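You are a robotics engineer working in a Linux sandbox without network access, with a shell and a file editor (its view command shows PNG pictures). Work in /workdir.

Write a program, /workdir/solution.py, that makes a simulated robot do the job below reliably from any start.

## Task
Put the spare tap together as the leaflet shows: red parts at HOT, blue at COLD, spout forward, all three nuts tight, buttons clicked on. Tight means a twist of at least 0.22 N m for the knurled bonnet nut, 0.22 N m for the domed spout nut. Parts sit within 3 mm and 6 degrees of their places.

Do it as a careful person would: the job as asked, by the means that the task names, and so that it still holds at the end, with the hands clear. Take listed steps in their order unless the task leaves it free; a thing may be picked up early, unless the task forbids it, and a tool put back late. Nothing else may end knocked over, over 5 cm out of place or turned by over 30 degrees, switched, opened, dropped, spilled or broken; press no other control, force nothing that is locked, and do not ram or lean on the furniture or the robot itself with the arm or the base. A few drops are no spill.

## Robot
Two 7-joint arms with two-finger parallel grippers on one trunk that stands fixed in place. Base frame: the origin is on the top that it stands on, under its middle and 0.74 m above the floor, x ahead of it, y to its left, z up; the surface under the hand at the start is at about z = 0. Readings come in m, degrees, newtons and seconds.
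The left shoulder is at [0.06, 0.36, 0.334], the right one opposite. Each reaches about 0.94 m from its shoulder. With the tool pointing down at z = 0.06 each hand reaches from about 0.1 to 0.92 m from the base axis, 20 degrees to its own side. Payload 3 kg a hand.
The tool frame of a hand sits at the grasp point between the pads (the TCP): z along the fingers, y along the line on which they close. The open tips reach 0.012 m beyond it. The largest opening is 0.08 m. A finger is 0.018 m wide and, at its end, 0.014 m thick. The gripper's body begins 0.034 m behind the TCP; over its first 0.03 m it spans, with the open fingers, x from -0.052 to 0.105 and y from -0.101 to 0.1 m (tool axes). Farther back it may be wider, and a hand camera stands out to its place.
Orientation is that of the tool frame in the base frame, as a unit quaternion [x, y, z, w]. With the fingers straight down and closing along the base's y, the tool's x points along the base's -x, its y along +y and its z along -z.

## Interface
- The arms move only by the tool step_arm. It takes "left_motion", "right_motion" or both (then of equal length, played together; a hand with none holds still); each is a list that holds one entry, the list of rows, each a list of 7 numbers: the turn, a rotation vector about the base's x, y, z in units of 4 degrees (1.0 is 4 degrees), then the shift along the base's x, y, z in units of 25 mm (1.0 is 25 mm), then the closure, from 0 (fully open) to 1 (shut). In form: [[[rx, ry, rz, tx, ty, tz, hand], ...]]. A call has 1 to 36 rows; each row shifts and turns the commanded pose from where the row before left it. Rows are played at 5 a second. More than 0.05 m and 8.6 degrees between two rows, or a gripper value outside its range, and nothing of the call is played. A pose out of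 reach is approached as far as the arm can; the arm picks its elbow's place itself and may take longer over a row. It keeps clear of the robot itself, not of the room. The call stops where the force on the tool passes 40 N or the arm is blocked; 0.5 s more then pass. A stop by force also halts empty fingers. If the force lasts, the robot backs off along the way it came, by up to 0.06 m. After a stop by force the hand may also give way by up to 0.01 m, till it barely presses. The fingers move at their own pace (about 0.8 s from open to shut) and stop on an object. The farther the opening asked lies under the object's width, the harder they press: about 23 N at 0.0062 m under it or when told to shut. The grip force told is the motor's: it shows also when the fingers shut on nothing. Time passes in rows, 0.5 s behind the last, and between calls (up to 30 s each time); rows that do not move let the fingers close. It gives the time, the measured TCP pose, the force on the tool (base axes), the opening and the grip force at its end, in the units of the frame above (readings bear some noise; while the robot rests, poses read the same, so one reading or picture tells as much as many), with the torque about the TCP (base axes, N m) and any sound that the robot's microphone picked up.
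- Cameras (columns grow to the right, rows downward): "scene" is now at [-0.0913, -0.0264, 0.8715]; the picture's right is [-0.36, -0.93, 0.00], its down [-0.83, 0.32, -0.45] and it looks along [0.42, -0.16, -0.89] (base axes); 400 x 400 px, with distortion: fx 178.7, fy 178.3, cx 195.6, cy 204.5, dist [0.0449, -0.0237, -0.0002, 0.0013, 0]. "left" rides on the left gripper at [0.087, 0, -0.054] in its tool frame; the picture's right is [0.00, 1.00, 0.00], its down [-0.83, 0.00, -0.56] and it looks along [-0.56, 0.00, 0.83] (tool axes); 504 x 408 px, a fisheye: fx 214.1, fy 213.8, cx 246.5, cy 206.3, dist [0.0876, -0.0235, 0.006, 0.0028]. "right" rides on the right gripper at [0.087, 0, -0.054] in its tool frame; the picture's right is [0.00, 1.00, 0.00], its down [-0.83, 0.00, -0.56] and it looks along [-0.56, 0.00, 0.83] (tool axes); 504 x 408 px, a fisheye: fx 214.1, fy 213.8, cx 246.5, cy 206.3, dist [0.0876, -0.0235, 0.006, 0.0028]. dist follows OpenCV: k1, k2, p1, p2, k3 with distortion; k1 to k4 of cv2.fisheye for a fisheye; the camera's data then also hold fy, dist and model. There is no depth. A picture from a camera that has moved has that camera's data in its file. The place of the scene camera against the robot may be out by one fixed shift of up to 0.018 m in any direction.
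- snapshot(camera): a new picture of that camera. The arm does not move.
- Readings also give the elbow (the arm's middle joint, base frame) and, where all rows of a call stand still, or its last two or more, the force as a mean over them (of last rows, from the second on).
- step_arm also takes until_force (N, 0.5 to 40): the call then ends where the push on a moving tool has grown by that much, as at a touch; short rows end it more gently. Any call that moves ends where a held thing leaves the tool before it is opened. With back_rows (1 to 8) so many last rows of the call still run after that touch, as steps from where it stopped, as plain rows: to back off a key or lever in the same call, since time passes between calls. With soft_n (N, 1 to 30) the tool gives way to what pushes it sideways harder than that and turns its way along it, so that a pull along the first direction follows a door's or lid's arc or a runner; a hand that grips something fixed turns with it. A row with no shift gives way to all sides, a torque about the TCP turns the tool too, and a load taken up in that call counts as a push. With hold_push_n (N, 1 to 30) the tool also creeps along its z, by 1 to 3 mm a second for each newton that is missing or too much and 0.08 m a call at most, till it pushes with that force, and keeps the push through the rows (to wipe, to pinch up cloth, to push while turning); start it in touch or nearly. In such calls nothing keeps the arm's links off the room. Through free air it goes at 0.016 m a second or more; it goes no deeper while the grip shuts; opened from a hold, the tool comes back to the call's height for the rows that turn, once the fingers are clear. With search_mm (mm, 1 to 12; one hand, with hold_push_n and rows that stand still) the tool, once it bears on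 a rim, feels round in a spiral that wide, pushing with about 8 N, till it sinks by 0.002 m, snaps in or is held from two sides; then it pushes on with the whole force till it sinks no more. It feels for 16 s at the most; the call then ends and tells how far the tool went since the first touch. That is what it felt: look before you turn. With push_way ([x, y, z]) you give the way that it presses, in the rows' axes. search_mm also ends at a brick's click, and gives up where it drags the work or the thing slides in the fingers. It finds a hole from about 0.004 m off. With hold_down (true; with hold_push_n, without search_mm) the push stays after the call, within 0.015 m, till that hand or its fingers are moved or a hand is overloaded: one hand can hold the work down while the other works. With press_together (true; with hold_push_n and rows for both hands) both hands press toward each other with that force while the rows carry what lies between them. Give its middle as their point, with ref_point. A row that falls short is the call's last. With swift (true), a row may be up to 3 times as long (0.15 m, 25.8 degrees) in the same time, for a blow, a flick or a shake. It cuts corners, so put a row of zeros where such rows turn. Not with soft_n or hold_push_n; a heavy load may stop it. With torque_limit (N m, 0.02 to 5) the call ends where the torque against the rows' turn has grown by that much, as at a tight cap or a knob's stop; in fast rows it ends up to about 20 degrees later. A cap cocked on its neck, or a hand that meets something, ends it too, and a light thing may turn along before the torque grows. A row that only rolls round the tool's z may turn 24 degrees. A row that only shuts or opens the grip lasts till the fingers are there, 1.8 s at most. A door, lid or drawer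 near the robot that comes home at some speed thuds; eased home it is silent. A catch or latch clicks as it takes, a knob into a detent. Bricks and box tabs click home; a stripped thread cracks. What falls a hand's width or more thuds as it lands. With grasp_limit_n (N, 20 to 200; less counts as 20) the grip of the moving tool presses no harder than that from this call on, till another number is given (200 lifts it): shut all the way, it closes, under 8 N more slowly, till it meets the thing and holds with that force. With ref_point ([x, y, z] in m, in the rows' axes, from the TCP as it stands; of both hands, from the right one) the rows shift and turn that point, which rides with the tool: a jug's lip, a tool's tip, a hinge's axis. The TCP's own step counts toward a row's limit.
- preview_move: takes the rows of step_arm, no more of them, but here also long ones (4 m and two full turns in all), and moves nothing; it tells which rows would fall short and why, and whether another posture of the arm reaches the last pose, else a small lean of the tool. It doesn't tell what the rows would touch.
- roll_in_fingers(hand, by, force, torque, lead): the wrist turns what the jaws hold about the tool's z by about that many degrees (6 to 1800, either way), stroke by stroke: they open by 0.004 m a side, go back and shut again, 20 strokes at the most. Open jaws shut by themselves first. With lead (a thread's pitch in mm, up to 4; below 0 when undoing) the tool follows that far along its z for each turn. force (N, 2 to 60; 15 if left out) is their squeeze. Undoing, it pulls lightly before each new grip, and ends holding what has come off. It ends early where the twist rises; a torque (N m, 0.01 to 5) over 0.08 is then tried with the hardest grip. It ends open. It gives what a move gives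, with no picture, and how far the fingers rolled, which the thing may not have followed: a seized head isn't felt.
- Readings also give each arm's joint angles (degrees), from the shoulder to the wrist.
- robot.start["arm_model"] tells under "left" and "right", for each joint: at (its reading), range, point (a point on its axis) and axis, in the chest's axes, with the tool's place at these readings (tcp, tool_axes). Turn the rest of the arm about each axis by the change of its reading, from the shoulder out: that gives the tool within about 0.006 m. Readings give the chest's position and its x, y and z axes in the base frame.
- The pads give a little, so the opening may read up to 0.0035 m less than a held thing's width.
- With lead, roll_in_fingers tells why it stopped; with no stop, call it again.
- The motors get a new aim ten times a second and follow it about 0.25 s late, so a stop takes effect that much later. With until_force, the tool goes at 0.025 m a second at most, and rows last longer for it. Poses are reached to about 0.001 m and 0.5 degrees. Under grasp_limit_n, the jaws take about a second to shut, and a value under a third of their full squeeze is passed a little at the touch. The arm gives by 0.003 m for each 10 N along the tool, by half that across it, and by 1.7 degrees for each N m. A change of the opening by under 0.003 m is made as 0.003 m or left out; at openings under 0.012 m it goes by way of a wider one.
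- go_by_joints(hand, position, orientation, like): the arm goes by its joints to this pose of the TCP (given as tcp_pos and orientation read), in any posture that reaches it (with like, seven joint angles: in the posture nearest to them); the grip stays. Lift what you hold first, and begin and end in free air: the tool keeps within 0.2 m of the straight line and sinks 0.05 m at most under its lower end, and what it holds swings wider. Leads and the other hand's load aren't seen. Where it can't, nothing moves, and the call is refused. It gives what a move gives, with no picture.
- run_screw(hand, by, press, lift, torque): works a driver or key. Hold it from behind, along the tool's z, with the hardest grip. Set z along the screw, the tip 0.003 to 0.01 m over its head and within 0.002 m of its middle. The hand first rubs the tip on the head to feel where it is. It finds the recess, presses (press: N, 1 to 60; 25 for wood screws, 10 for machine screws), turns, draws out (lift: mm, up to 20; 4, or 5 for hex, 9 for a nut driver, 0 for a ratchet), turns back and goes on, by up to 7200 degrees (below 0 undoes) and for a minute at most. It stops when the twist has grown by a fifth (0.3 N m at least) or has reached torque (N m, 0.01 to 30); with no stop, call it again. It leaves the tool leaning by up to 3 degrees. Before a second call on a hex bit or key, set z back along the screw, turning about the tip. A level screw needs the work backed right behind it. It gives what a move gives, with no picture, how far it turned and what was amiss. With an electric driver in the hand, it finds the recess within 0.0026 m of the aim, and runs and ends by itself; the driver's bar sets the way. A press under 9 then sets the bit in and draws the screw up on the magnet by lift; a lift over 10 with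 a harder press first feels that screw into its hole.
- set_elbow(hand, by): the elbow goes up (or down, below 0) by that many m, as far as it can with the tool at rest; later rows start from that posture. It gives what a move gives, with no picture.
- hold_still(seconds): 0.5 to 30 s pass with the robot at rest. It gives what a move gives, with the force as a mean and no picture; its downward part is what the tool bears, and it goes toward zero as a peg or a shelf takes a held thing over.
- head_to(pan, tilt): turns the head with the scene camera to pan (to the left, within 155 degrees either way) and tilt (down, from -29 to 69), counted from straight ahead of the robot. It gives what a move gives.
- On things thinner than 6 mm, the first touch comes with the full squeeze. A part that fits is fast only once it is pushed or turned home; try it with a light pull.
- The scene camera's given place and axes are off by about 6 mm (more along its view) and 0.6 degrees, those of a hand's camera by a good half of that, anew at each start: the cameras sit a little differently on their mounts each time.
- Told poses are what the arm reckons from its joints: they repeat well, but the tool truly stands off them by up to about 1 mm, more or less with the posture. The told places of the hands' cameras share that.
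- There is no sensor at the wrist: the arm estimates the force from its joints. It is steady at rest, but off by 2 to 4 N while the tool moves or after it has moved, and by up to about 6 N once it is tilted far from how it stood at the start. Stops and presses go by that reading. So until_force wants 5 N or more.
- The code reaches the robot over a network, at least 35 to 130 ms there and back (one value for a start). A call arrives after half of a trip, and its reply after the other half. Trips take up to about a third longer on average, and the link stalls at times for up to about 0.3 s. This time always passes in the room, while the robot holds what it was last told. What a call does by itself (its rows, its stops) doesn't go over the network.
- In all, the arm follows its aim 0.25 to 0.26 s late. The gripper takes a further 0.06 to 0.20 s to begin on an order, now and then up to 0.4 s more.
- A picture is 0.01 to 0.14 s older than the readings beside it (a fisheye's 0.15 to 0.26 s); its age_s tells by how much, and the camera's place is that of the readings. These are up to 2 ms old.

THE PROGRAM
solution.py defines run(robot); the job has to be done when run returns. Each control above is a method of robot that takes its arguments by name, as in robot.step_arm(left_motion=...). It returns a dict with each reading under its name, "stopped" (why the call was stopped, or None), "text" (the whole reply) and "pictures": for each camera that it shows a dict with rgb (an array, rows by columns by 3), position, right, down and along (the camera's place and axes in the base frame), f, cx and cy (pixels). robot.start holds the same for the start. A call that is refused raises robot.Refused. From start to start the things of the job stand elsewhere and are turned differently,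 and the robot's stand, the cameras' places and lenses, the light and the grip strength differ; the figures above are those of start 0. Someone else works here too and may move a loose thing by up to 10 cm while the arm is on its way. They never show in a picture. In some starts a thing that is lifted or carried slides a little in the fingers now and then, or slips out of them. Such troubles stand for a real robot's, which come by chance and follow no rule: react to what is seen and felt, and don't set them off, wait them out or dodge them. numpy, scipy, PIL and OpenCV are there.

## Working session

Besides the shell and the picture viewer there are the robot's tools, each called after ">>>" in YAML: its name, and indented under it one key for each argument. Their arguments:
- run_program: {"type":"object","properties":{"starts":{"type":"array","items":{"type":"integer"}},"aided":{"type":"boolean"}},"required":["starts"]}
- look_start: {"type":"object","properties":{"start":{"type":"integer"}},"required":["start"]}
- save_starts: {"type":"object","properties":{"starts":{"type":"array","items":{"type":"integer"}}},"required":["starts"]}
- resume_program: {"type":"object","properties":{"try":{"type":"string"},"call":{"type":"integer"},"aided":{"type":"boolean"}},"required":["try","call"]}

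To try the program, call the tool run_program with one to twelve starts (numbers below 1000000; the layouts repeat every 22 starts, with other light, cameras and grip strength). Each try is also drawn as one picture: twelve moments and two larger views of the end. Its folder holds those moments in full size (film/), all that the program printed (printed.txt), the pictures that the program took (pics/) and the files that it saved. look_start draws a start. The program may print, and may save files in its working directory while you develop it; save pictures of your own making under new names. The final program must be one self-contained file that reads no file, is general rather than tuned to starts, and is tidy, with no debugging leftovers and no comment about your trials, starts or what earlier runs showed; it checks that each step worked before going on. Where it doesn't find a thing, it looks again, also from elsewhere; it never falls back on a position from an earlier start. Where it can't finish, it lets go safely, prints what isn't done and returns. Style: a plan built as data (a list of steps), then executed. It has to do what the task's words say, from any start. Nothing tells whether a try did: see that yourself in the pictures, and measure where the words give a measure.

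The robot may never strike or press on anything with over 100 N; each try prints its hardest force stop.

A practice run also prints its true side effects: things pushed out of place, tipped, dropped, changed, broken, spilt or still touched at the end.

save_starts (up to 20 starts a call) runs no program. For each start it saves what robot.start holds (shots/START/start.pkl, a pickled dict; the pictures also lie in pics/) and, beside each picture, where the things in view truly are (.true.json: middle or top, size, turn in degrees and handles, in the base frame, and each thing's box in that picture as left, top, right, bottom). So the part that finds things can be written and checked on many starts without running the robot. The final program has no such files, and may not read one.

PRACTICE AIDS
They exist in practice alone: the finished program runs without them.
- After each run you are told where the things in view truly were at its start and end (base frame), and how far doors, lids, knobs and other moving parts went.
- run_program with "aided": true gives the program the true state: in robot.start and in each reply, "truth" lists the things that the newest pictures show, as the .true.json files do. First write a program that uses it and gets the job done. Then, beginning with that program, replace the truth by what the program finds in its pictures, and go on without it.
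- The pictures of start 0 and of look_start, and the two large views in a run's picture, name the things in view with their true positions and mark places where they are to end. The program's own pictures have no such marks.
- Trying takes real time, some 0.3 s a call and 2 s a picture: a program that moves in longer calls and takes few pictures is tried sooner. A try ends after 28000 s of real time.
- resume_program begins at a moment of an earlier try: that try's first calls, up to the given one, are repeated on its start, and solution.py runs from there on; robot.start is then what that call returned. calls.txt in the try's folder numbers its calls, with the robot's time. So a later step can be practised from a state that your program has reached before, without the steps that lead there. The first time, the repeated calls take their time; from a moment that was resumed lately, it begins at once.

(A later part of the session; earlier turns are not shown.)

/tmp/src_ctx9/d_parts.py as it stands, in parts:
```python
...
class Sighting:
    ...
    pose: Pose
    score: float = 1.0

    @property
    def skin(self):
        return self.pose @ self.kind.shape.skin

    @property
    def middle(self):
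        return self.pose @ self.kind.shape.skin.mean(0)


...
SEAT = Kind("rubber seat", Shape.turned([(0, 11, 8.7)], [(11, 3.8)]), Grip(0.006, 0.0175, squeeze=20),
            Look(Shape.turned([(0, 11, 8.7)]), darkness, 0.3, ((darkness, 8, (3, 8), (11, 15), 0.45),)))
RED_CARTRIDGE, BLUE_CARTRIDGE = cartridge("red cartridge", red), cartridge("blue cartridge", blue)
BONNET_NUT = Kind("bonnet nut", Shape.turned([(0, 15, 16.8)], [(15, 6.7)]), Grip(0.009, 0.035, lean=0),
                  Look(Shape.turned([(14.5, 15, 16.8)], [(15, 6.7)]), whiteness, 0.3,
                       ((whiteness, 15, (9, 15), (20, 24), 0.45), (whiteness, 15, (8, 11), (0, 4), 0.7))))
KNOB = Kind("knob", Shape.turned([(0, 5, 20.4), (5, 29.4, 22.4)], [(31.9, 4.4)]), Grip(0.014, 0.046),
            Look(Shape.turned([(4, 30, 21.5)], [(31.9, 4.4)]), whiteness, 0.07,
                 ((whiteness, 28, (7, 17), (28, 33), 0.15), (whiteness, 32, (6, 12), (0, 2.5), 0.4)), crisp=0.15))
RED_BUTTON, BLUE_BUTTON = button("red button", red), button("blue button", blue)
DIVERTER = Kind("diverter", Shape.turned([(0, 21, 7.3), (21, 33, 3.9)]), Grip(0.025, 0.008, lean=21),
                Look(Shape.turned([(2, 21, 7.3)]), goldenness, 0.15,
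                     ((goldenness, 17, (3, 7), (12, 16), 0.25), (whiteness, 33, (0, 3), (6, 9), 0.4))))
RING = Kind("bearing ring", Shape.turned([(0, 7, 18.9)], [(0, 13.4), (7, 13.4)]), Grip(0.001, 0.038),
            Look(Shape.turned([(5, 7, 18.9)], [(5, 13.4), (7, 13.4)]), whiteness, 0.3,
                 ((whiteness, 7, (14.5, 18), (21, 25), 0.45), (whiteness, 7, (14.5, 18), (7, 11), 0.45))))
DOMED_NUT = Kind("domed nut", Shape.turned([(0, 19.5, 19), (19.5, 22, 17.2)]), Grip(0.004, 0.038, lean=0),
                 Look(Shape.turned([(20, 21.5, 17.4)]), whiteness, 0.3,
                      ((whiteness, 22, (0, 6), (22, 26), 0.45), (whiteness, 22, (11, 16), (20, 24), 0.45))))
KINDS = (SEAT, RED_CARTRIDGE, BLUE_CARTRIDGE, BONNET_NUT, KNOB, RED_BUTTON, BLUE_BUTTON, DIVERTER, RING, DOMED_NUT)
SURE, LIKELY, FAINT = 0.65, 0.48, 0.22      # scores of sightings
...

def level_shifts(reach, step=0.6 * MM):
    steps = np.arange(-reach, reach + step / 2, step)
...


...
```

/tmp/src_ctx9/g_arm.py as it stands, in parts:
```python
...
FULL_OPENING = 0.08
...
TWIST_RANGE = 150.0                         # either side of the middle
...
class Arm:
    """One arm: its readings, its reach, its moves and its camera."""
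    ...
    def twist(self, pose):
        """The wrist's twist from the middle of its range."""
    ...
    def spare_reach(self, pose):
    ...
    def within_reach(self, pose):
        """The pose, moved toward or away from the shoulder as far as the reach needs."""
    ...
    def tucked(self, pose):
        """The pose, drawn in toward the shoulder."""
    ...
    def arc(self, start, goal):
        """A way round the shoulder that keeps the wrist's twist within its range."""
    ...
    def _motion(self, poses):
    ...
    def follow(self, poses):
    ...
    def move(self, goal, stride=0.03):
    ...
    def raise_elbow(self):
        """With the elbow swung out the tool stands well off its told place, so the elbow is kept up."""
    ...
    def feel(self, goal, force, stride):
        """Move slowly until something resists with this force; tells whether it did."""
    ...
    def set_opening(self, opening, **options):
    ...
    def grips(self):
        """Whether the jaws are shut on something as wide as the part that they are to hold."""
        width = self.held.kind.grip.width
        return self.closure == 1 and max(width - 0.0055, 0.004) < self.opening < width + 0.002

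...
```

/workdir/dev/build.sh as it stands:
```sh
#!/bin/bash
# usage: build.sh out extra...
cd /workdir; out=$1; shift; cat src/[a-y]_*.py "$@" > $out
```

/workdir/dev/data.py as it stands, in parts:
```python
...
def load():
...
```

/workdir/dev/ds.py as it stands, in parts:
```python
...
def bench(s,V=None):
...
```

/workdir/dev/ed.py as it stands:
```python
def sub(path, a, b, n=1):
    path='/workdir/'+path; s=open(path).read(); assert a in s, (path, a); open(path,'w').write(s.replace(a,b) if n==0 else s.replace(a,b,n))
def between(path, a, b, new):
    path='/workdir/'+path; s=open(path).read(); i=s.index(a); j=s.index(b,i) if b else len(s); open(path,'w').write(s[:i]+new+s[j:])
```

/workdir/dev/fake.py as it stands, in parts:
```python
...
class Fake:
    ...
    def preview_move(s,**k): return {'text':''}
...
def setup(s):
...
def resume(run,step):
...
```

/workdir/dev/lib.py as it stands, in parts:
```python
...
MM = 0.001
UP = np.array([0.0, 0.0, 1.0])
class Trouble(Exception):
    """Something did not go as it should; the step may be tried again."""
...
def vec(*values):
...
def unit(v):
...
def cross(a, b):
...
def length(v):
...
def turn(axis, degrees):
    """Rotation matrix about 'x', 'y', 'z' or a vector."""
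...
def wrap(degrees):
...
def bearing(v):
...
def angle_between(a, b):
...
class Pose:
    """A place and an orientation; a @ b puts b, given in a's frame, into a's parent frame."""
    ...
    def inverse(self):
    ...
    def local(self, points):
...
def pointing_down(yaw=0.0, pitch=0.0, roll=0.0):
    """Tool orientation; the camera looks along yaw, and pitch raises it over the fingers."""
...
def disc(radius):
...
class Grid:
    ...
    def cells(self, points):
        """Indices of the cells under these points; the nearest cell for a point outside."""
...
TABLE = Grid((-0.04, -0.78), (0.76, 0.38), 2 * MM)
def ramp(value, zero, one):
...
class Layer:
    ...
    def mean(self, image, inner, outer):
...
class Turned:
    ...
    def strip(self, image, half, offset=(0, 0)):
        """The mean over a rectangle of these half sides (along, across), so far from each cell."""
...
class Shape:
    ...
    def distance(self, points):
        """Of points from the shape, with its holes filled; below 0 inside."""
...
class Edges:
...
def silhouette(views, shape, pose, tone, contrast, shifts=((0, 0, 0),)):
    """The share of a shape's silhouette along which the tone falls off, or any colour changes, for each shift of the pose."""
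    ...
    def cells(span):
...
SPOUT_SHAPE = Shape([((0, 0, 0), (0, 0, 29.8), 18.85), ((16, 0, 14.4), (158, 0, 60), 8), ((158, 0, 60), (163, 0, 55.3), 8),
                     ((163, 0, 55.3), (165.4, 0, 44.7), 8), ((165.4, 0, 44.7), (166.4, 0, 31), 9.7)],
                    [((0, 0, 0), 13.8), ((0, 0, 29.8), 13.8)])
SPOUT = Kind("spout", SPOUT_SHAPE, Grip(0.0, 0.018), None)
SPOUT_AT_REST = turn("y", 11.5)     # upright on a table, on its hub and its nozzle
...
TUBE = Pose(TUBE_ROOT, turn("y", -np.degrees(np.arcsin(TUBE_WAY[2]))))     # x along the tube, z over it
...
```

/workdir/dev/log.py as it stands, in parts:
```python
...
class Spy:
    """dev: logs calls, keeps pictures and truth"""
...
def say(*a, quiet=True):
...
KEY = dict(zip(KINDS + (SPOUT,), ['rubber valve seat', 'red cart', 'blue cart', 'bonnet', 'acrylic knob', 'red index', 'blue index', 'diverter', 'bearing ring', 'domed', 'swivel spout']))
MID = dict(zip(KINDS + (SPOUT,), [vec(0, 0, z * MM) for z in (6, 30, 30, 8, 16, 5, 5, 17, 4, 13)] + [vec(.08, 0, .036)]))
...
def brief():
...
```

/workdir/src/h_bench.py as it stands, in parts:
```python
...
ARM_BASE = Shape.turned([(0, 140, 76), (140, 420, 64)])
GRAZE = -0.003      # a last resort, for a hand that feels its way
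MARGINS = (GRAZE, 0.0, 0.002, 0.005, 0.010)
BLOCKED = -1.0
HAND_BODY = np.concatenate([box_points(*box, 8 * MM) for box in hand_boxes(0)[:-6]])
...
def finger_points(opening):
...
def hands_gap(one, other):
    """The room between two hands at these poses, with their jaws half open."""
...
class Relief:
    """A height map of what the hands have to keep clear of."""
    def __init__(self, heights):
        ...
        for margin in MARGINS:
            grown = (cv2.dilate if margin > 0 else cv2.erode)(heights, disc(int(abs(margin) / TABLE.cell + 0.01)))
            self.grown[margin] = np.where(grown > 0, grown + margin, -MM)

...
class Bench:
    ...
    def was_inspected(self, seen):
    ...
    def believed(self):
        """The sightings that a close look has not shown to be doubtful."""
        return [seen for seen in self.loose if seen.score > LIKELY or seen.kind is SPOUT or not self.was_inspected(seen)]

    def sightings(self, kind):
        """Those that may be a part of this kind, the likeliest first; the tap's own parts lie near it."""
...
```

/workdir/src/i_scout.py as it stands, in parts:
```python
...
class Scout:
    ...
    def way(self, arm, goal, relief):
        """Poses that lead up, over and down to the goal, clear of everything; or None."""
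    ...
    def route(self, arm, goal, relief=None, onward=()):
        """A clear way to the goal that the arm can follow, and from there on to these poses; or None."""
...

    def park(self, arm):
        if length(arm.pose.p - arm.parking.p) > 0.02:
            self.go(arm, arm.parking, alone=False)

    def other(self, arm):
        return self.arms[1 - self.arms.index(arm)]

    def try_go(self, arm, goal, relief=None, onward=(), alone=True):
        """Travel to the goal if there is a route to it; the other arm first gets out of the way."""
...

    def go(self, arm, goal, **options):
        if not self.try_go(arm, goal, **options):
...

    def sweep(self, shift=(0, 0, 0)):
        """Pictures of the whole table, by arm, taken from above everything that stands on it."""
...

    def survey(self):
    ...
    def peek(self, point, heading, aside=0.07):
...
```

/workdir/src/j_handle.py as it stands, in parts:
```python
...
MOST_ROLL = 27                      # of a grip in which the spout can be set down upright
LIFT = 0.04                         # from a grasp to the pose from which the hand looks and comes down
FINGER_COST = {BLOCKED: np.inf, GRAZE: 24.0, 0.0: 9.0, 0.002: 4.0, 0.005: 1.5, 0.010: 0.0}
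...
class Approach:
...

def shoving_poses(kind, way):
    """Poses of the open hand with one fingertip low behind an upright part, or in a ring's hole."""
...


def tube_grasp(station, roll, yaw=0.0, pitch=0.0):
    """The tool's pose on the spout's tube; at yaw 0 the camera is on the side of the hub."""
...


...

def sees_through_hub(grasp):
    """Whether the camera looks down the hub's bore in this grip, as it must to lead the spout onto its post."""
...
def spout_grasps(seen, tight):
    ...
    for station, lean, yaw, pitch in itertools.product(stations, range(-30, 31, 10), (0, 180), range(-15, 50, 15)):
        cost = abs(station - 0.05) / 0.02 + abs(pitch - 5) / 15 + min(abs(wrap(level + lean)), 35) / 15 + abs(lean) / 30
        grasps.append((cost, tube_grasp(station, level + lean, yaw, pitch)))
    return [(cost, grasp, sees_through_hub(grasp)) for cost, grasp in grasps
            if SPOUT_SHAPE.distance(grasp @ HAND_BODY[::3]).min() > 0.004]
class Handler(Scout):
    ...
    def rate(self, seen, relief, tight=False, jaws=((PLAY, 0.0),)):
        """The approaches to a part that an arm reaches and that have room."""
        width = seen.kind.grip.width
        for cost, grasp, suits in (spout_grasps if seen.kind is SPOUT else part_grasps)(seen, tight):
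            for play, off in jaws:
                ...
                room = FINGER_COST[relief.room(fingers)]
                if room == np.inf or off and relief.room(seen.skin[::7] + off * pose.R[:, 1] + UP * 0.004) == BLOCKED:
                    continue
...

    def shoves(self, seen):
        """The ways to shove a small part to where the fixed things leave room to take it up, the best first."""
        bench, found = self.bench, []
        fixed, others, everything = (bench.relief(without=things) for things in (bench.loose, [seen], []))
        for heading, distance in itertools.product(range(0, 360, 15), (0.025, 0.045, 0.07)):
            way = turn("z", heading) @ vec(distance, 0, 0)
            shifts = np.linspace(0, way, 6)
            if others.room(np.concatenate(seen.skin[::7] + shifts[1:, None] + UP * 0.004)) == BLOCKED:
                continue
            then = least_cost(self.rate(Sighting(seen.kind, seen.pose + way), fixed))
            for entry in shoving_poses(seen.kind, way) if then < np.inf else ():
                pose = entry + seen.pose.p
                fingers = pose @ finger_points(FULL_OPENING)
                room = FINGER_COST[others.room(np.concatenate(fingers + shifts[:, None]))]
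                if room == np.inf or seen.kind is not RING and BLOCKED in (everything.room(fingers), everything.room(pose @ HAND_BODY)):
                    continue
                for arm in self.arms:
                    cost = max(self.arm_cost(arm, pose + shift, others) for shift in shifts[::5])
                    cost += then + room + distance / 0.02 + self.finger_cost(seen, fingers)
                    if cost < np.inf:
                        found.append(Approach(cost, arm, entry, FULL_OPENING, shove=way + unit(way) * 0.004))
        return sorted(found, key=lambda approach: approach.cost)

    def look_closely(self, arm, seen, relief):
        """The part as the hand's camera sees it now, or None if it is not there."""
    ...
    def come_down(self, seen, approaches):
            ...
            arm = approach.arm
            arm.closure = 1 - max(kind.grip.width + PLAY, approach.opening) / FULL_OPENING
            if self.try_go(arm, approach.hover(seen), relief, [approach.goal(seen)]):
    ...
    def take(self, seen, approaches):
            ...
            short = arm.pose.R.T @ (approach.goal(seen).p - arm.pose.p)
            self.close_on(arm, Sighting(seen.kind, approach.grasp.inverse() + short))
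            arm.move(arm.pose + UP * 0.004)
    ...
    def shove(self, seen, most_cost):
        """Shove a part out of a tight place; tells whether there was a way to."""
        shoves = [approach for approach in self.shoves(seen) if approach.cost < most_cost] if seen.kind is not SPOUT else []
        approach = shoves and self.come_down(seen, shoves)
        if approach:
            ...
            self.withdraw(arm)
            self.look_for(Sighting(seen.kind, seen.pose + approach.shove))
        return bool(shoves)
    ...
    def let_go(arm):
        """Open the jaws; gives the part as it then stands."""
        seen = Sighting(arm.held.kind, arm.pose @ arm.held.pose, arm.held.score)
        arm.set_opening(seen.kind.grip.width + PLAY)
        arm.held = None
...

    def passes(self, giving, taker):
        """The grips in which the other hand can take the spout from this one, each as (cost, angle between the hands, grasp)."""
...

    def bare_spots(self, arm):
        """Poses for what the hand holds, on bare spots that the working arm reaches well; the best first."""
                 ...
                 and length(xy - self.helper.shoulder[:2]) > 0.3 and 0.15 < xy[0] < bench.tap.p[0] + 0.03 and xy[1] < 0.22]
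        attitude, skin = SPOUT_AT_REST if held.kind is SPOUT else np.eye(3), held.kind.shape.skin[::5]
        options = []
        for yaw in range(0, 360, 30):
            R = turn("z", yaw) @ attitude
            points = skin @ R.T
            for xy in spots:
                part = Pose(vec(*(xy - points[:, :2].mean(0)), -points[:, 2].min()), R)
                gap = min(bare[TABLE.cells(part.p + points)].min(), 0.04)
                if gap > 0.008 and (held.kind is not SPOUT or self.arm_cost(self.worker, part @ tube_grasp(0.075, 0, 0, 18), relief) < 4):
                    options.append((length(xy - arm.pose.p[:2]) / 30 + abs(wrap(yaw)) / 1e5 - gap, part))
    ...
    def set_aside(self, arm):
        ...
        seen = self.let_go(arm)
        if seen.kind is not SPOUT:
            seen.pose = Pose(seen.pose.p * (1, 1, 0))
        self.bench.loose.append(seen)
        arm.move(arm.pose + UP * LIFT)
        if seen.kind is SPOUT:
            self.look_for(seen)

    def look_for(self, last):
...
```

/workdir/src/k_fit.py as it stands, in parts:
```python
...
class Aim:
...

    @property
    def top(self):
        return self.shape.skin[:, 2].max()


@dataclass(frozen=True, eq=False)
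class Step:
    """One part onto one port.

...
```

```bash
cd /workdir; PYTHONPATH=dev python - <<'E'
from ed import *
H='src/h_bench.py'; J='src/j_handle.py'; I='src/i_scout.py'; K='src/k_fit.py'; D='src/d_parts.py'; G='src/g_arm.py'
sub(H,"disc(int(abs(margin) / TABLE.cell + 0.01))","disc(round(abs(margin) / TABLE.cell))")
sub(H,"GRAZE = -0.003 ","GRAZE = -0.002 ")
between(I,'    def park(self','    def other(','''    def park(self, arm):
        if length(arm.pose.p - arm.parking.p) > 0.02 and not self.try_go(arm, arm.parking, alone=False):
            raise Trouble(f"the {arm.side} arm finds no clear way back")

''')
between(I,'    def go(self','    def sweep(','')
between(J,'    def passes(self','    def bare_spots(','''    def passes(self, giver):
        """The grips in which the other hand can take the spout, each as (cost, angle between the hands, grasp).

        The working hand is to end with a grip from above, which it can take from a hand that grips from below.
        """
        giving, final = giver.held.pose.inverse(), giver is self.helper
        for apart, station, yaw in itertools.product((*range(-180, -99, 10), *range(100, 181, 10)), (0.04, 0.085, 0.1, 0.115, 0.125), (0, 180)):
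            grasp = tube_grasp(station, roll_round_tube(giving) + apart, yaw)
            roll = abs(roll_round_tube(grasp))
            gap = min(hands_gap(giving, grasp + grasp.R[:, 2] * -back) for back in (0, 0.03, 0.06))
            if gap > 0.006 and SPOUT_SHAPE.distance(grasp @ HAND_BODY[::3]).min() > 0.004:
                aim = roll / 15 + 4 * station + yaw / 360 if final else max(125 - roll, 0) / 15 + 30 * max(0.1 - station, 0)
                yield aim + ramp(gap, 0.016, 0.006) + abs(abs(apart) - 150) / 200, apart, grasp

    def meetings(self, giver):
        """Where the hands can meet ahead of the robot, each leaning to its own side: (the spout's pose, the taker's grasp)."""
        taker, giving, options = self.other(giver), giver.held.pose.inverse(), []
        for cost, apart, grasp in sorted(self.passes(giver), key=lambda option: option[0])[:40]:
            for x, skew in itertools.product((0.44, 0.5), (-25, 0, 25)):
                heading = skew + 180 * (apart * taker.sign > 0)
                tube = Pose(vec(x, 0, 0.3), turn("z", heading) @ turn("x", -apart / 2 - roll_round_tube(giving)))
                spout = tube @ Pose(vec(-0.075, 0, 0)) @ TUBE.inverse()
                strain = sum(2 * ramp(abs(arm.twist(pose)), 70, TWIST_RANGE) + 2 * ramp(arm.spare_reach(pose), 0.1, 0)
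                             for arm, pose in ((giver, spout @ giving), (taker, spout @ grasp @ Pose(UP * -STAND_OFF))))
                options.append((cost + strain + abs(skew) / 200, spout, grasp))
        return [option[1:] for option in sorted(options, key=lambda option: option[0])]

    def hand_over(self, giver):
        """Pass the spout to the other hand; gives that arm."""
        taker, relief, stand_off = self.other(giver), self.bench.relief(), Pose(UP * -STAND_OFF)
        taker.closure = 0.4
        self.park(taker)
        for spout, grasp in self.meetings(giver)[:80]:
            if (self.route(taker, spout @ grasp @ stand_off, relief, [spout @ grasp])
                    and self.try_go(giver, spout @ giver.held.pose.inverse(), relief, [spout @ giver.held.pose.inverse() @ stand_off, ])
                    and self.try_go(taker, spout @ grasp @ stand_off, relief, [spout @ grasp], alone=False)):
                break
        else:
            raise Trouble("the hands find no way to meet")
        goal = giver.pose @ giver.held.pose @ grasp
        taker.move(goal @ Pose(UP * -0.06))
        if taker.feel(goal, 8, 5 * MM):
            taker.move(goal @ stand_off)
            raise Trouble("the hands met")
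        self.close_on(taker, Sighting(SPOUT, grasp.inverse()))
        self.let_go(giver)
        giver.set_opening(0.048)
        giver.move(giver.pose @ stand_off)
        self.check_grip(taker)
        return taker

    def right_the_spout(self, arm):
        """Pass the spout from hand to hand until it can be set down upright; gives the arm that then holds it."""
        for _ in range(6):
            if abs(roll_round_tube(arm.held.pose.inverse())) < MOST_ROLL:
                break
            arm = self.hand_over(arm)
        return arm

''')
sub(J,", [spout @ giver.held.pose.inverse() @ stand_off, ])",", [spout @ giver.held.pose.inverse() @ stand_off])")
sub(J,"LIFT = 0.04 ","STAND_OFF = 0.13                    # of a hand from the spout before and after it is passed on\nLIFT = 0.04 ")
sub(J,"min(abs(wrap(level + lean)), 35) / 15 + abs(lean) / 30\n","min(abs(wrap(level + lean)), 35) / 15 + abs(lean) / 30\n        cost += 6 * (abs(level) < 50 and abs(level + lean) > MOST_ROLL)\n")
E
dev/build.sh dev/lib.py; cat > dev/x2.py <<'E'

def run(robot):
    global SPY
    SPY = Spy(robot); f = Fitter(SPY); f.helper, f.worker = f.arms
    for arm in f.arms:
        arm.closure = 0.0
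        arm.move(arm.within_reach(arm.pose + UP * max(0.36 - arm.pose.p[2], 0))); arm.move(arm.tucked(arm.pose))
    for arm in f.arms[::-1]: arm.follow(arm.arc(arm.pose, arm.parking)); arm.raise_elbow()
    rel = Relief(np.zeros(TABLE.shape, np.float32)); out = []
    for arm in f.arms:
        for lean, cam, x, skew, pitch in itertools.product((55, 75, 90), (0, 180), (.38, .46, .54), (-25, 0, 25), (0, 35)):
            if pitch and lean != 75: continue
            R = turn('z', skew) @ turn('x', -arm.sign * lean) @ pointing_down(cam, pitch)
            goal = Pose(vec(x, 0, .3), R); off = goal @ Pose(UP * -.13)
            path = f.way(arm, off, rel); P = path + [goal]; samples = P[::-1][::len(P) // 30 + 1][::-1]
            t = robot.preview_move(**arm._motion(samples))['text']
            why = t.split('would fall short')[1].split('(row')[1].split(':')[1].split('(')[0].split(';')[0].strip() if 'would fall short' in t else 'ok'
            out.append((arm.side, lean, cam, x, skew, pitch, round(arm.twist(off)), round(arm.spare_reach(off) * 1000), why))
    pickle.dump(out, open('prev.pkl', 'wb'))
E
dev/build.sh solution.py dev/log.py dev/x2.py; sed -i "s/^hook(Handler, 'pass_spout'.*/hook(Handler, 'hand_over', lambda r, s, g: (say('  passed', r.side, 'station', TUBE.local(r.held.pose.inverse().p)[0] * 1000 \/\/ 1, 'roll %.0f' % roll_round_tube(r.held.pose.inverse())), r.look()))/" dev/log.py;  dev/build.sh solution.py dev/log.py dev/x2.py; python -c "import solution"; python - <<'E'
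import sys; sys.path.insert(0,'/workdir/dev')
from lib import *
print((turn('x',-75)@pointing_down())[:,2])
E
```

```text
[ 0.         -0.96592583 -0.25881905]
```

>>> run_program:
  starts: [0]
  aided: true

```text
start 0: the program ran to its end; ended at 28 s after 153 calls; force stops 0; side effects: none; picture: runs/044_start0/film.png
truly, at the start (base frame, m): rubber valve seat middle [0.482, -0.047, 0.006], turned -71.0 degrees; red cartridge middle [0.293, 0.118, 0.03], turned 88.0 degrees; acrylic knob middle [0.337, -0.109, 0.016], turned 72.0 degrees; rubber valve seat middle [0.202, -0.261, 0.006], turned -80.0 degrees; blue cartridge middle [0.215, -0.056, 0.03], turned -138.0 degrees; acrylic knob middle [0.472, 0.009, 0.016], turned -86.0 degrees; spray diverter middle [0.31, 0.028, 0.017], turned 42.0 degrees; nylon bearing ring middle [0.333, -0.32, 0.004], turned -1.0 degrees; nylon bearing ring middle [0.274, -0.253, 0.004], turned -93.0 degrees; swivel spout middle [0.271, -0.47, 0.026], turned 159.0 degrees; knurled bonnet nut middle [0.137, 0.041, 0.008], turned 160.0 degrees; red index button middle [0.346, -0.222, 0.005], turned -19.0 degrees; knurled bonnet nut middle [0.39, 0.072, 0.008], turned 140.0 degrees; blue index button middle [0.285, -0.308, 0.005], turned -122.0 degrees; domed spout nut middle [0.508, 0.1, 0.013], turned -67.0 degrees; spout rest middle [0.324, -0.441, 0.023], turned -95.0 degrees
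truly, at the end (base frame, m): rubber valve seat middle [0.482, -0.047, 0.006], turned -71.0 degrees; red cartridge middle [0.293, 0.118, 0.03], turned 88.0 degrees; acrylic knob middle [0.337, -0.109, 0.016], turned 72.0 degrees; acrylic knob middle [0.472, 0.009, 0.016], turned -86.0 degrees; spray diverter middle [0.31, 0.028, 0.017], turned 42.0 degrees; nylon bearing ring middle [0.333, -0.32, 0.004], turned -1.0 degrees; nylon bearing ring middle [0.274, -0.253, 0.004], turned -93.0 degrees; swivel spout middle [0.271, -0.47, 0.026], turned 159.0 degrees; knurled bonnet nut middle [0.137, 0.041, 0.008], turned 160.0 degrees; red index button middle [0.346, -0.222, 0.005], turned -19.0 degrees; knurled bonnet nut middle [0.39, 0.072, 0.008], turned 140.0 degrees; blue index button middle [0.285, -0.308, 0.005], turned -122.0 degrees; domed spout nut middle [0.508, 0.1, 0.013], turned -67.0 degrees; can opener shell middle [0.31, 0.558, 0.054], turned -90.0 degrees; iron foot weight middle [0.45, 0.55, 0.016], turned 0.0 degrees; spout rest middle [0.324, -0.441, 0.023], turned -95.0 degrees
```

```bash
cd /workdir; python - <<'E'
import pickle,itertools
o=pickle.load(open('runs/044_start0/prev.pkl','rb'))
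for k,g in itertools.groupby(o,key=lambda r:r[:3]):
    print(k,' '.join(f"{'' if r[8]=='ok' else '['+r[8].replace('joint ','').replace(' at its end','').replace('the arm would meet ','')[:9]+']'}{r[6]}/{r[7]}{'p' if r[5] else ''}" for r in g))
E
```

```text
('left', 55, 0) 56/193 83/65 114/-18 51/230 77/136 107/46 47/155 73/210 101/116
('left', 55, 180) -124/193 -97/65 -66/-18 -129/230 -103/136 -73/46 -133/155 -107/210 -79/116
('left', 75, 0) 53/205 27/87p 81/26 51/216p 113/-50 77/97p 49/213 23/11p 75/104 46/137p 105/22 72/178p 45/134 20/-66p 71/182 43/58p 100/98 68/238p
('left', 75, 180) -127/205 -94/-1p -99/26 -61/-69p -67/-50 -28/-36p -131/213 -101/74p -105/104 -69/-4p -75/22 -37/-2p -135/134 -106/151p -109/182 -75/68p -80/98 -44/47p
('left', 90, 0) 53/243 81/128 [the robot]112/7 48/164 75/204 105/75 44/85 71/216 100/148
('left', 90, 180) -127/243 -99/128 [the robot]-68/7 -132/164 -105/204 [2, 5]-75/75 -136/85 -109/216 -80/148
('right', 55, 0) -114/-18 -83/65 -56/193 -107/46 -77/136 -51/230 -101/116 -73/210 -47/155
('right', 55, 180) 66/-18 97/65 124/193 73/46 103/136 129/230 79/116 107/210 133/155
('right', 75, 0) -113/-50 -77/97p -81/26 -51/216p -53/205 -27/87p -105/22 -72/178p -75/104 -46/137p -49/213 -23/11p -100/98 -68/238p -71/182 -43/58p -45/134 -20/-66p
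('right', 75, 180) 67/-50 28/-36p 99/26 61/-69p 127/205 94/-1p 75/22 37/-2p 105/104 69/-4p 131/213 101/74p 80/98 44/47p 109/182 75/68p 135/134 106/151p
('right', 90, 0) [the robot]-112/7 -81/128 -53/243 -105/75 -75/204 -48/164 -100/148 -71/216 -44/85
('right', 90, 180) [the robot]68/7 99/128 127/243 [2, 5]75/75 105/204 132/164 80/148 109/216 136/85
```

```bash
cd /workdir; PYTHONPATH=dev python - <<'E'
from ed import *
H='src/h_bench.py'; J='src/j_handle.py'; I='src/i_scout.py'; K='src/k_fit.py'; D='src/d_parts.py'; G='src/g_arm.py'
sub(J,"2 * ramp(abs(arm.twist(pose)), 70, TWIST_RANGE) + 2 * ramp(arm.spare_reach(pose), 0.1, 0)","ramp(abs(arm.twist(pose)), 100, TWIST_RANGE) + 2 * ramp(arm.spare_reach(pose), 0.14, 0)")
# shoves
between(J,'def shoving_poses(','def tube_grasp(','''def shoving_poses(seen, way):
    """Poses of the open hand with one fingertip low behind a part, or in the hole of a ring or of the spout's hub."""
    if seen.kind in (RING, SPOUT):
        mouth = max(seen.pose.p, seen.pose @ (UP * seen.kind.height), key=lambda point: point[2])
        tips = [(mouth - UP * min(0.008, seen.kind.height - 0.002), yaw) for yaw in range(0, 360, 15)] * (abs(seen.pose.R[2, 2]) > 0.9)
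    else:
        behind = seen.middle * (1, 1, 0) - unit(way) * (((seen.middle - seen.skin) @ unit(way)).max() + 0.012)
        tips = [(behind + UP * (seen.skin[:, 2].min() + 0.002) + cross(UP, unit(way)) * off, yaw)
                for off in (0, -0.004, 0.004) for yaw in range(0, 360, 90)]
    for (tip, yaw), side, pitch in itertools.product(tips, (-1, 1), (-15, 0, 15, 30, 45)):
        R = pointing_down(bearing(way) + yaw, pitch)
        yield Pose(tip - R @ vec(-0.009 * np.sign(pitch), side * (FULL_OPENING / 2 + 0.007), 0.012), R)


def shoved(seen, way):
    """A part after a shove; the spout's nozzle trails after its hub."""
    tail = 2 * (seen.middle - seen.pose.p)
    swing = bearing(tail - way) - bearing(tail) if seen.kind is SPOUT else 0
    return replace(seen, pose=Pose(seen.pose.p + way, turn("z", swing) @ seen.pose.R))


''')
between(J,'    def shoves(self','    def look_closely(','''    def shoves(self, seen):
        """The ways to shove a part to where the fixed things leave room to take it up, the best first."""
        bench, found = self.bench, []
        fixed, others, everything = (bench.relief(without=things) for things in (bench.loose, [seen], []))
        for heading, distance in itertools.product(range(0, 360, 30 if seen.kind is SPOUT else 15), (0.025, 0.045, 0.07)):
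            way = turn("z", heading) @ vec(distance, 0, 0)
            shifts = np.linspace(0, way, 6)
            if others.room(np.concatenate([shoved(seen, shift).core for shift in shifts[1:]])) < 0:
                continue
            then = least_cost(self.rate(shoved(seen, way), fixed))
            for pose in shoving_poses(seen, way) if then < np.inf else ():
                fingers = pose @ finger_points(FULL_OPENING)
                room = FINGER_COST[others.room(np.concatenate(fingers + shifts[:, None]))]
                if room == np.inf or seen.kind is not RING and everything.room(np.concatenate([fingers, pose @ HAND_BODY])) == BLOCKED:
                    continue
                for arm in self.arms:
                    cost = max(self.arm_cost(arm, pose + shift, others) for shift in shifts[::5])
                    cost += then + room + distance / 0.02 + self.finger_cost(seen, fingers)
                    if cost < np.inf:
                        found.append(Approach(cost, arm, seen.pose.inverse() @ pose, FULL_OPENING, shove=way + unit(way) * 0.004))
        return sorted(found, key=lambda approach: approach.cost)

''')
sub(J," if approach.cost < most_cost] if seen.kind is not SPOUT else []\n"," if approach.cost < most_cost]\n")
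sub(J,"self.look_for(Sighting(seen.kind, seen.pose + approach.shove))","self.look_for(shoved(seen, approach.shove))")
sub(J,"relief.room(seen.skin[::7] + off * pose.R[:, 1] + UP * 0.004) == BLOCKED","relief.room(seen.core + off * pose.R[:, 1]) < 0")
sub(D,'''    @property
    def middle(self):''','''    @property
    def core(self):
        """Some points just inside the skin, which nothing touches when the part slides along a thing."""
        shape = self.kind.shape
        return self.pose @ (shape.skin - 2.5 * MM * shape.normals)[::7] + UP * 2 * MM

    @property
    def middle(self):''')
# sightings that are only a piece of the spout
sub(H,'''        """The sightings that a close look has not shown to be doubtful."""
        return [seen for seen in self.loose if seen.score > LIKELY or seen.kind is SPOUT or not self.was_inspected(seen)]''','''        """The sightings but for those doubtful ones that had a close look or may be a piece of the spout."""
        def in_the_spout(seen):
            return any(other.kind is SPOUT and SPOUT_SHAPE.distance(other.pose.local(seen.core)).min() < 0 for other in self.loose)
        return [seen for seen in self.loose
                if seen.score > LIKELY or seen.kind is SPOUT or not (self.was_inspected(seen) or in_the_spout(seen))]''')
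E
dev/build.sh dev/lib.py; cd dev; export OMP_NUM_THREADS=1 OPENBLAS_NUM_THREADS=1
sed -i "s/^    def pass_spout.*/    def hand_over(s,g): t=super().hand_over(g); gr=t.held.pose.inverse(); print(' pass',t.side[0],round(TUBE.local(gr.p)[0]*1000),round(roll_round_tube(gr)),end=';'); return t/" fake.py
cat > t61.py <<'E'
from fake import *
def show(f,s):
    t=time.time(); A=f.approaches(s); print(s.kind.name,s.pose.p,len(A),[(round(a.cost),a.arm.side[0]) for a in unlike(A)][:8],round(time.time()-t))
    A=f.shoves(s); print('  shoves',len(A),[(round(a.cost),a.arm.side[0],(a.shove[:2]*1000).round()) for a in unlike(A)][:6],round(time.time()-t))
f=resume('043_start13',12); show(f,f.bench.sightings(SPOUT)[0])
f=resume('043_start12',2); show(f,f.bench.sightings(RED_CARTRIDGE)[0])
f=setup(3); show(f,[x for x in f.bench.loose if x.kind is SEAT and abs(x.pose.p[0]-.49)<.03][0])
E
python t61.py
```

```text
spout [ 0.25 -0.32  0.01] 10 [(20, 'l'), (33, 'l')] 1Traceback (most recent call last):
  File "/workdir/dev/t61.py", line 5, in <module>
    f=resume('043_start13',12); show(f,f.bench.sightings(SPOUT)[0])
                                ~~~~^^^^^^^^^^^^^^^^^^^^^^^^^^^^^^^
  File "/workdir/dev/t61.py", line 4, in show
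    A=f.shoves(s); print('  shoves',len(A),[(round(a.cost),a.arm.side[0],(a.shove[:2]*1000).round()) for a in unlike(A)][:6],round(time.time()-t))
  File "/workdir/dev/lib.py", line 1643, in shoves
    for pose in shoving_poses(seen, way) if then < np.inf else ():
                ^^^^^^^^^^^^^^^^^^^^^^^^^^^^^^^^^^^^^^^^^^^^^^^^^
  File "/workdir/dev/lib.py", line 1521, in shoving_poses
    tips = [(mouth - UP * min(0.008, seen.kind.height - 0.002), yaw) for yaw in range(0, 360, 15)] * (abs(seen.pose.R[2, 2]) > 0.9)
           ~~~~~~~~~~~~~~~~~~~~~~~~~~~~~~~~~~~~~~~~~~~~~~~~~~~~~~~~~~~~~~~~~~~~~~~~~~~~~~~~~~~~~~~~^~~~~~~~~~~~~~~~~~~~~~~~~~~~~~~~
TypeError: can't multiply sequence by non-int of type 'numpy.bool'
```

```bash
cd /workdir; PYTHONPATH=dev python - <<'E'
from ed import *
J='src/j_handle.py'
sub(J,"for yaw in range(0, 360, 15)] * (abs(seen.pose.R[2, 2]) > 0.9)","for yaw in range(0, 360, 15) if abs(seen.pose.R[2, 2]) > 0.9]")
E
dev/build.sh dev/lib.py; cd dev; export OMP_NUM_THREADS=1 OPENBLAS_NUM_THREADS=1; python t61.py
```

```text
spout [ 0.25 -0.32  0.01] 10 [(20, 'l'), (33, 'l')] 1
  shoves 38 [(38, 'r', array([ 64., -37.])), (39, 'r', array([ 64., -37.])), (40, 'r', array([ 64., -37.])), (40, 'r', array([ 64., -37.])), (41, 'r', array([ 64., -37.])), (41, 'l', array([ 64., -37.]))] 2
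red cartridge [ 0.09 -0.01  0.  ] 12 [(38, 'r'), (40, 'l')] 3
  shoves 0 [] 12
rubber seat [ 0.5  -0.18  0.  ] 4 [(47, 'r'), (55, 'l')] 3
  shoves 0 [] 4
```

```bash
cd /workdir/dev; export OMP_NUM_THREADS=1 OPENBLAS_NUM_THREADS=1; cat > t62.py <<'E'
from fake import *
f=setup(3); seen=[x for x in f.bench.loose if x.kind is SEAT and abs(x.pose.p[0]-.49)<.03][0]; bench=f.bench; print(seen.pose.p*1000)
fixed, others, everything = (bench.relief(without=things) for things in (bench.loose, [seen], []))
for heading, distance in itertools.product((0,30,60,75,90,-60,-75,-90), (0.025, 0.045)):
    way = turn("z", heading) @ vec(distance, 0, 0); shifts = np.linspace(0, way, 6)
    r=others.room(np.concatenate([shoved(seen, shift).core for shift in shifts[1:]]))
    then = least_cost(f.rate(shoved(seen, way), fixed)); n=collections.Counter()
    for pose in shoving_poses(seen, way):
        fingers = pose @ finger_points(FULL_OPENING)
        n['f' if others.room(np.concatenate(fingers + shifts[:, None]))==BLOCKED else 'e' if everything.room(np.concatenate([fingers, pose @ HAND_BODY])) == BLOCKED else 'ok%.0f'%max(f.arm_cost(f.worker, pose + shift, others) for shift in shifts[::5])]+=1
    print(heading,distance,r,round(then,1),dict(n))
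E
python t62.py
```

```text
[ 495.48 -181.12    0.  ]
0 0.025 0.0 inf {'f': 120}
0 0.045 -1.0 inf {'f': 120}
30 0.025 0.002 inf {'f': 120}
30 0.045 -1.0 inf {'f': 120}
60 0.025 0.0 inf {'f': 120}
60 0.045 0.002 inf {'f': 120}
75 0.025 0.0 21.5 {'f': 120}
75 0.045 0.0 inf {'f': 120}
90 0.025 -0.002 inf {'f': 108, 'e': 10, 'ok16': 2}
90 0.045 -0.002 inf {'f': 108, 'e': 10, 'ok32': 1, 'okinf': 1}
-60 0.025 0.0 inf {'f': 120}
-60 0.045 0.002 inf {'f': 120}
-75 0.025 0.0 inf {'f': 120}
-75 0.045 0.0 inf {'f': 120}
-90 0.025 -0.002 inf {'f': 108, 'e': 11, 'ok16': 1}
-90 0.045 -0.002 inf {'f': 108, 'e': 11, 'ok16': 1}
```

```bash
cd /workdir; PYTHONPATH=dev python - <<'E'
from ed import *
H='src/h_bench.py'; J='src/j_handle.py'; I='src/i_scout.py'; K='src/k_fit.py'; D='src/d_parts.py'; G='src/g_arm.py'
sub(D,'''    score: float = 1.0

    @property
    def skin(self):''','''    score: float = 1.0
    fallen: bool = False        # a small part that lies on its side or upside down

    @property
    def width(self):
        return 2 * self.kind.radius if self.fallen else self.kind.grip.width

    @property
    def skin(self):''')
sub(G,'''        width = self.held.kind.grip.width
        return self.closure == 1 and max(width - 0.0055, 0.004) < self.opening < width + 0.002''','''        return self.closure == 1 and max(self.held.kind.grip.width - 0.0055, 0.004) < self.opening < self.held.width + 0.002''')
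sub(J,'''def sees_through_hub(''','''def release(held):
    """The pose over the origin in which to let go of a part: as upright as the hand's room over the table allows."""
    if not held.fallen:
        return settled(held.kind, SPOUT_AT_REST if held.kind is SPOUT else np.eye(3))
    options = []
    for pitch in range(-51, 67, 3):
        tool = Pose(np.zeros(3), pointing_down(0, pitch))
        foot, tips, body = ((tool @ points)[:, 2].min() for points in (held.skin, finger_points(0), HAND_BODY))
        floor = min(foot, tips, body - 0.008)
        if foot - floor < 0.007:
            options.append(settled(held.kind, tool.R @ held.pose.R) + UP * (foot - floor))
    return max(options, key=lambda pose: pose.R[2, 2])


def righting_grasps(seen, tight):
    """The same for a fallen part, which is gripped across its axis and is righted by a change of the hand's pitch."""
    axis, height = seen.pose.R[:, 2], seen.kind.height
    point, ground = seen.pose @ (UP * max(height / 2, height - 0.014)), seen.skin[:, 2].min()
    upside_down = axis[2] < -0.7
    for yaw, pitch in itertools.product((0,) if upside_down else (bearing(axis), bearing(-axis)), range(-27, 58, 6)):
        R = pointing_down(yaw, pitch)
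        pose = Pose(point - 0.006 * R[:, 2], R)
        grasp = seen.pose.inverse() @ (pose + UP * max(ground + 0.001 - (pose @ finger_points(0))[:, 2].min(), 0))
        if seen.kind.shape.distance(grasp @ HAND_BODY).min() > 0.003:
            lean = angle_between(release(replace(seen, pose=grasp.inverse())).R[:, 2], UP) - 90 * upside_down
            for spin in range(0, 360, 10) if upside_down else (0,):
                yield max(lean - 6, 0) / 2, Pose(np.zeros(3), turn("z", spin)) @ grasp, False


def sees_through_hub(''')
sub(J,'''        width = seen.kind.grip.width
        for cost, grasp, suits in (spout_grasps if seen.kind is SPOUT else part_grasps)(seen, tight):''','''        width, grasps = seen.width, spout_grasps if seen.kind is SPOUT else righting_grasps if seen.fallen else part_grasps
        for cost, grasp, suits in grasps(seen, tight):''')
sub(J,"arm.closure = 1 - max(kind.grip.width + PLAY, approach.opening) / FULL_OPENING","arm.closure = 1 - max(seen.width + PLAY, approach.opening) / FULL_OPENING")
sub(J,"self.close_on(arm, Sighting(seen.kind, approach.grasp.inverse() + short))","self.close_on(arm, replace(seen, pose=approach.grasp.inverse() + short))")
sub(J,'''        seen = Sighting(arm.held.kind, arm.pose @ arm.held.pose, arm.held.score)
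        arm.set_opening(seen.kind.grip.width + PLAY)''','''        seen = replace(arm.held, pose=arm.pose @ arm.held.pose)
        arm.set_opening(seen.width + PLAY)''')
sub(J,'''        attitude, skin = SPOUT_AT_REST if held.kind is SPOUT else np.eye(3), held.kind.shape.skin[::5]
        options = []
        for yaw in range(0, 360, 30):
            R = turn("z", yaw) @ attitude
            points = skin @ R.T
            for xy in spots:
                part = Pose(vec(*(xy - points[:, :2].mean(0)), -points[:, 2].min()), R)
                gap = min(bare[TABLE.cells(part.p + points)].min(), 0.04)
''','''        options, attitude = [], release(held)
        for yaw in range(0, 360, 30):
            turned = Pose(np.zeros(3), turn("z", yaw)) @ attitude
            points = turned @ held.kind.shape.skin[::5]
            for xy in spots:
                part = turned + vec(*xy, 0)
                gap = min(bare[TABLE.cells(points + vec(*xy, 0))].min(), 0.04)
''')
sub(J,'''        if seen.kind is not SPOUT:
            seen.pose = Pose(seen.pose.p * (1, 1, 0))
        self.bench.loose.append(seen)
        arm.move(arm.pose + UP * LIFT)
        if seen.kind is SPOUT:
            self.look_for(seen)
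''','''        if not seen.fallen:
            self.bench.loose.append(seen if seen.kind is SPOUT else replace(seen, pose=Pose(seen.pose.p * (1, 1, 0))))
        arm.move(arm.pose + UP * LIFT)
        if seen.kind is SPOUT or seen.fallen:
            self.look_for(seen)
''')
sub(D,'''def level_shifts(''','''def settled(kind, R):
    """A part's pose on the table in this orientation, with its middle over the origin."""
    skin = kind.shape.skin @ R.T
    return Pose(-vec(*skin[:, :2].mean(0), skin[:, 2].min()), R)


@functools.lru_cache(maxsize=None)
def resting_poses(kind):
    """Upright, upside down and on its side in every direction."""
    lying = min((settled(kind, turn("y", tilt)) for tilt in range(80, 111, 2)), key=lambda pose: Sighting(kind, pose).middle[2])
    return [settled(kind, R) for R in (np.eye(3), turn("x", 180), *(turn("z", yaw) @ lying.R for yaw in range(0, 360, 15)))]


def level_shifts(''')
E
cat > dev/x3.py <<'E'

DOWN = [1]
_release = release
def release(held):
    if not held.fallen or DOWN[0] > 0: return _release(held)
    options = []
    for pitch in range(-51, 67, 3):
        tool = Pose(np.zeros(3), pointing_down(0, pitch))
        foot, tips, body = ((tool @ points)[:, 2].min() for points in (held.skin, finger_points(0), HAND_BODY))
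        floor = min(foot, tips, body - 0.008)
        if foot - floor < 0.007: options.append(settled(held.kind, tool.R @ held.pose.R) + UP * (foot - floor))
    return min(options, key=lambda pose: pose.R[2, 2])
def righting_grasps(seen, tight):
    axis, height = seen.pose.R[:, 2], seen.kind.height
    point, ground = seen.pose @ (UP * max(height / 2, height - 0.014)), seen.skin[:, 2].min()
    upside_down = abs(axis[2]) > 0.7
    for yaw, pitch in itertools.product((0,) if upside_down else (bearing(axis), bearing(-axis)), range(-27, 58, 6)):
        R = pointing_down(yaw, pitch)
        pose = Pose(point - 0.006 * R[:, 2], R)
        grasp = seen.pose.inverse() @ (pose + UP * max(ground + 0.001 - (pose @ finger_points(0))[:, 2].min(), 0))
        if seen.kind.shape.distance(grasp @ HAND_BODY).min() > 0.003:
            lean = angle_between(release(replace(seen, pose=grasp.inverse())).R[:, 2], UP * DOWN[0]) - 90 * upside_down
            for spin in range(0, 360, 10) if upside_down else (0,):
                yield max(lean - 6, 0) / 2, Pose(np.zeros(3), turn("z", spin)) @ grasp, False
def by_truth(views, last):
    kind = last.kind; T = [t for v in views for t in v.truth if KEY[kind] in t['name']]
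    t = min(T, key=lambda t: length(t['centre'] - last.middle)); c = np.array(t['centre']); P = resting_poses(kind)
    if t['tilt'] < 30: R = np.eye(3)
    elif t['tilt'] > 150: R = P[1].R
    else:
        y0 = bearing(last.pose.R[:, 2]); tilt = angle_between(P[2].R[:, 2], UP)
        def at(R): p = settled(kind, R); return p + (c - p @ MID[kind]) * (1, 1, 0)
        R = max((turn('z', y0 + d) @ turn('y', tilt) for d in range(-30, 31, 5)), key=lambda R: silhouette(views, kind.shape, at(R), None, 8, level_shifts(.002, MM)).max() - abs(wrap(bearing(R[:, 2]) - y0)) / 600)
    p = settled(kind, R); p = p + (c - p @ MID[kind]) * (1, 1, 0)
    say('  truly', kind.name, c * 1000, 'tilt', t['tilt'], 'yaw', t['yaw'], 'axis %.0f' % bearing(R[:, 2]), 'released at %.0f/%.0f' % (angle_between(last.pose.R[:, 2], UP), bearing(last.pose.R[:, 2])), (c - last.pose @ MID[kind]) * 1000)
    return Sighting(kind, p, 1.0, True)
_lk = Arm.look
def _look2(arm):
    v = _lk(arm); v.truth = SPY.truth; return v
Arm.look = _look2
class X(Fitter):
    def look_for(s, last):
        if not last.fallen: return super().look_for(last)
        SPY.tag = 'fallen'; views = [v for k in range(3) for v in [s.peek(last.middle, 120 * k)] if v]
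        s.now = by_truth(views, last); s.bench.loose.append(s.now)
    def look_closely(s, arm, seen, relief):
        if not seen.fallen: return super().look_closely(arm, seen, relief)
        SPY.tag = 'fclose'; s.look_twice(arm, seen.middle, relief); return seen
    def tumble(s, kind):
        seen = min(s.bench.sightings(kind)[:2 if kind in (SEAT, BONNET_NUT, KNOB, RING) else 1], key=lambda x: least_cost(s.approaches(x)) + 100 * (x.score < .5)); seen.fallen = True; DOWN[0] = -1
        if least_cost(s.approaches(seen)) > 20:
            seen.fallen = False; s.move_aside(seen); seen = s.bench.loose[-1]; seen.fallen = True
        for k in range(5):
            up = seen.pose.R[2, 2]
            if up < -.7 or k >= 2 or k and kind in (RED_CARTRIDGE, DIVERTER, RING): DOWN[0] = 1
            if DOWN[0] > 0 and up > .7: break
            a = s.take(seen, s.approaches(seen)); say('  pitch %.0f cost %.0f' % (angle_between(-a.arm.pose.R[:, 2], UP), a.cost)); s.set_aside(a.arm); seen = s.now
        seen.fallen = False
def run(robot):
    global SPY
    SPY = Spy(robot); f = X(SPY); f.survey(); f.assembled = []
    for i, kind in enumerate((BONNET_NUT, KNOB, DOMED_NUT, RED_BUTTON, SEAT, RING, RED_CARTRIDGE, DIVERTER)):
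        SPY.step = i; say('STEP', i, kind.name)
        try: f.tumble(kind)
        except Exception:
            say(brief())
            try: f.recover()
            except Exception: say(brief()); f.worker.held = f.helper.held = None
E
dev/build.sh dev/lib.py; dev/build.sh solution.py dev/log.py dev/x3.py; cd dev; cat > t63.py <<'E'
from data import *
for k in KINDS:
    P=resting_poses(k); o=[]
    for p in (P[1],P[2]):
        s=Sighting(k,p,1,True); G=[(c,g) for c,g,_ in righting_grasps(s,False) if ((p@g)@HAND_BODY)[:,2].min()>.005]
        c,g=min(G,key=lambda t:t[0]); r=release(replace(s,pose=g.inverse()))
        o.append('tilt %.0f pick %.0f release lean %.0f -> %.0f drop %.0f'%(angle_between(p.R[:,2],UP),angle_between(-(p@g).R[:,2],UP),angle_between(-(r@g).R[:,2],UP),angle_between(r.R[:,2],UP),1000*Sighting(k,r).skin[:,2].min()))
    print(k.name,o)
E
python t63.py
```

```text
rubber seat ['tilt 180 pick 27 release lean 48 -> 105 drop 5', 'tilt 90 pick 27 release lean 45 -> 18 drop 4']
red cartridge ['tilt 180 pick 45 release lean 27 -> 108 drop 3', 'tilt 100 pick 27 release lean 66 -> 7 drop 0']
blue cartridge ['tilt 180 pick 45 release lean 27 -> 108 drop 3', 'tilt 100 pick 27 release lean 66 -> 7 drop 0']
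bonnet nut ['tilt 180 pick 27 release lean 54 -> 99 drop 5', 'tilt 90 pick 51 release lean 27 -> 12 drop 0']
knob ['tilt 180 pick 27 release lean 57 -> 96 drop 4', 'tilt 90 pick 51 release lean 33 -> 6 drop 6']
red button ['tilt 180 pick 27 release lean 48 -> 105 drop 5', 'tilt 90 pick 27 release lean 45 -> 18 drop 5']
blue button ['tilt 180 pick 27 release lean 48 -> 105 drop 5', 'tilt 90 pick 27 release lean 45 -> 18 drop 5']
diverter ['tilt 180 pick 27 release lean 45 -> 108 drop 5', 'tilt 90 pick 27 release lean 54 -> 9 drop 3']
bearing ring ['tilt 180 pick 27 release lean 54 -> 99 drop 3', 'tilt 110 pick 51 release lean 30 -> 29 drop 5']
domed nut ['tilt 180 pick 27 release lean 54 -> 99 drop 4', 'tilt 90 pick 51 release lean 30 -> 9 drop 3']
```

```bash
cd /workdir; sed -i 's/for tilt in range(80, 111, 2))/for tilt in range(90, 105, 2))/' src/d_parts.py; dev/build.sh dev/lib.py; dev/build.sh solution.py dev/log.py dev/x3.py; python -c "import solution"
```

```text
(no output)
```

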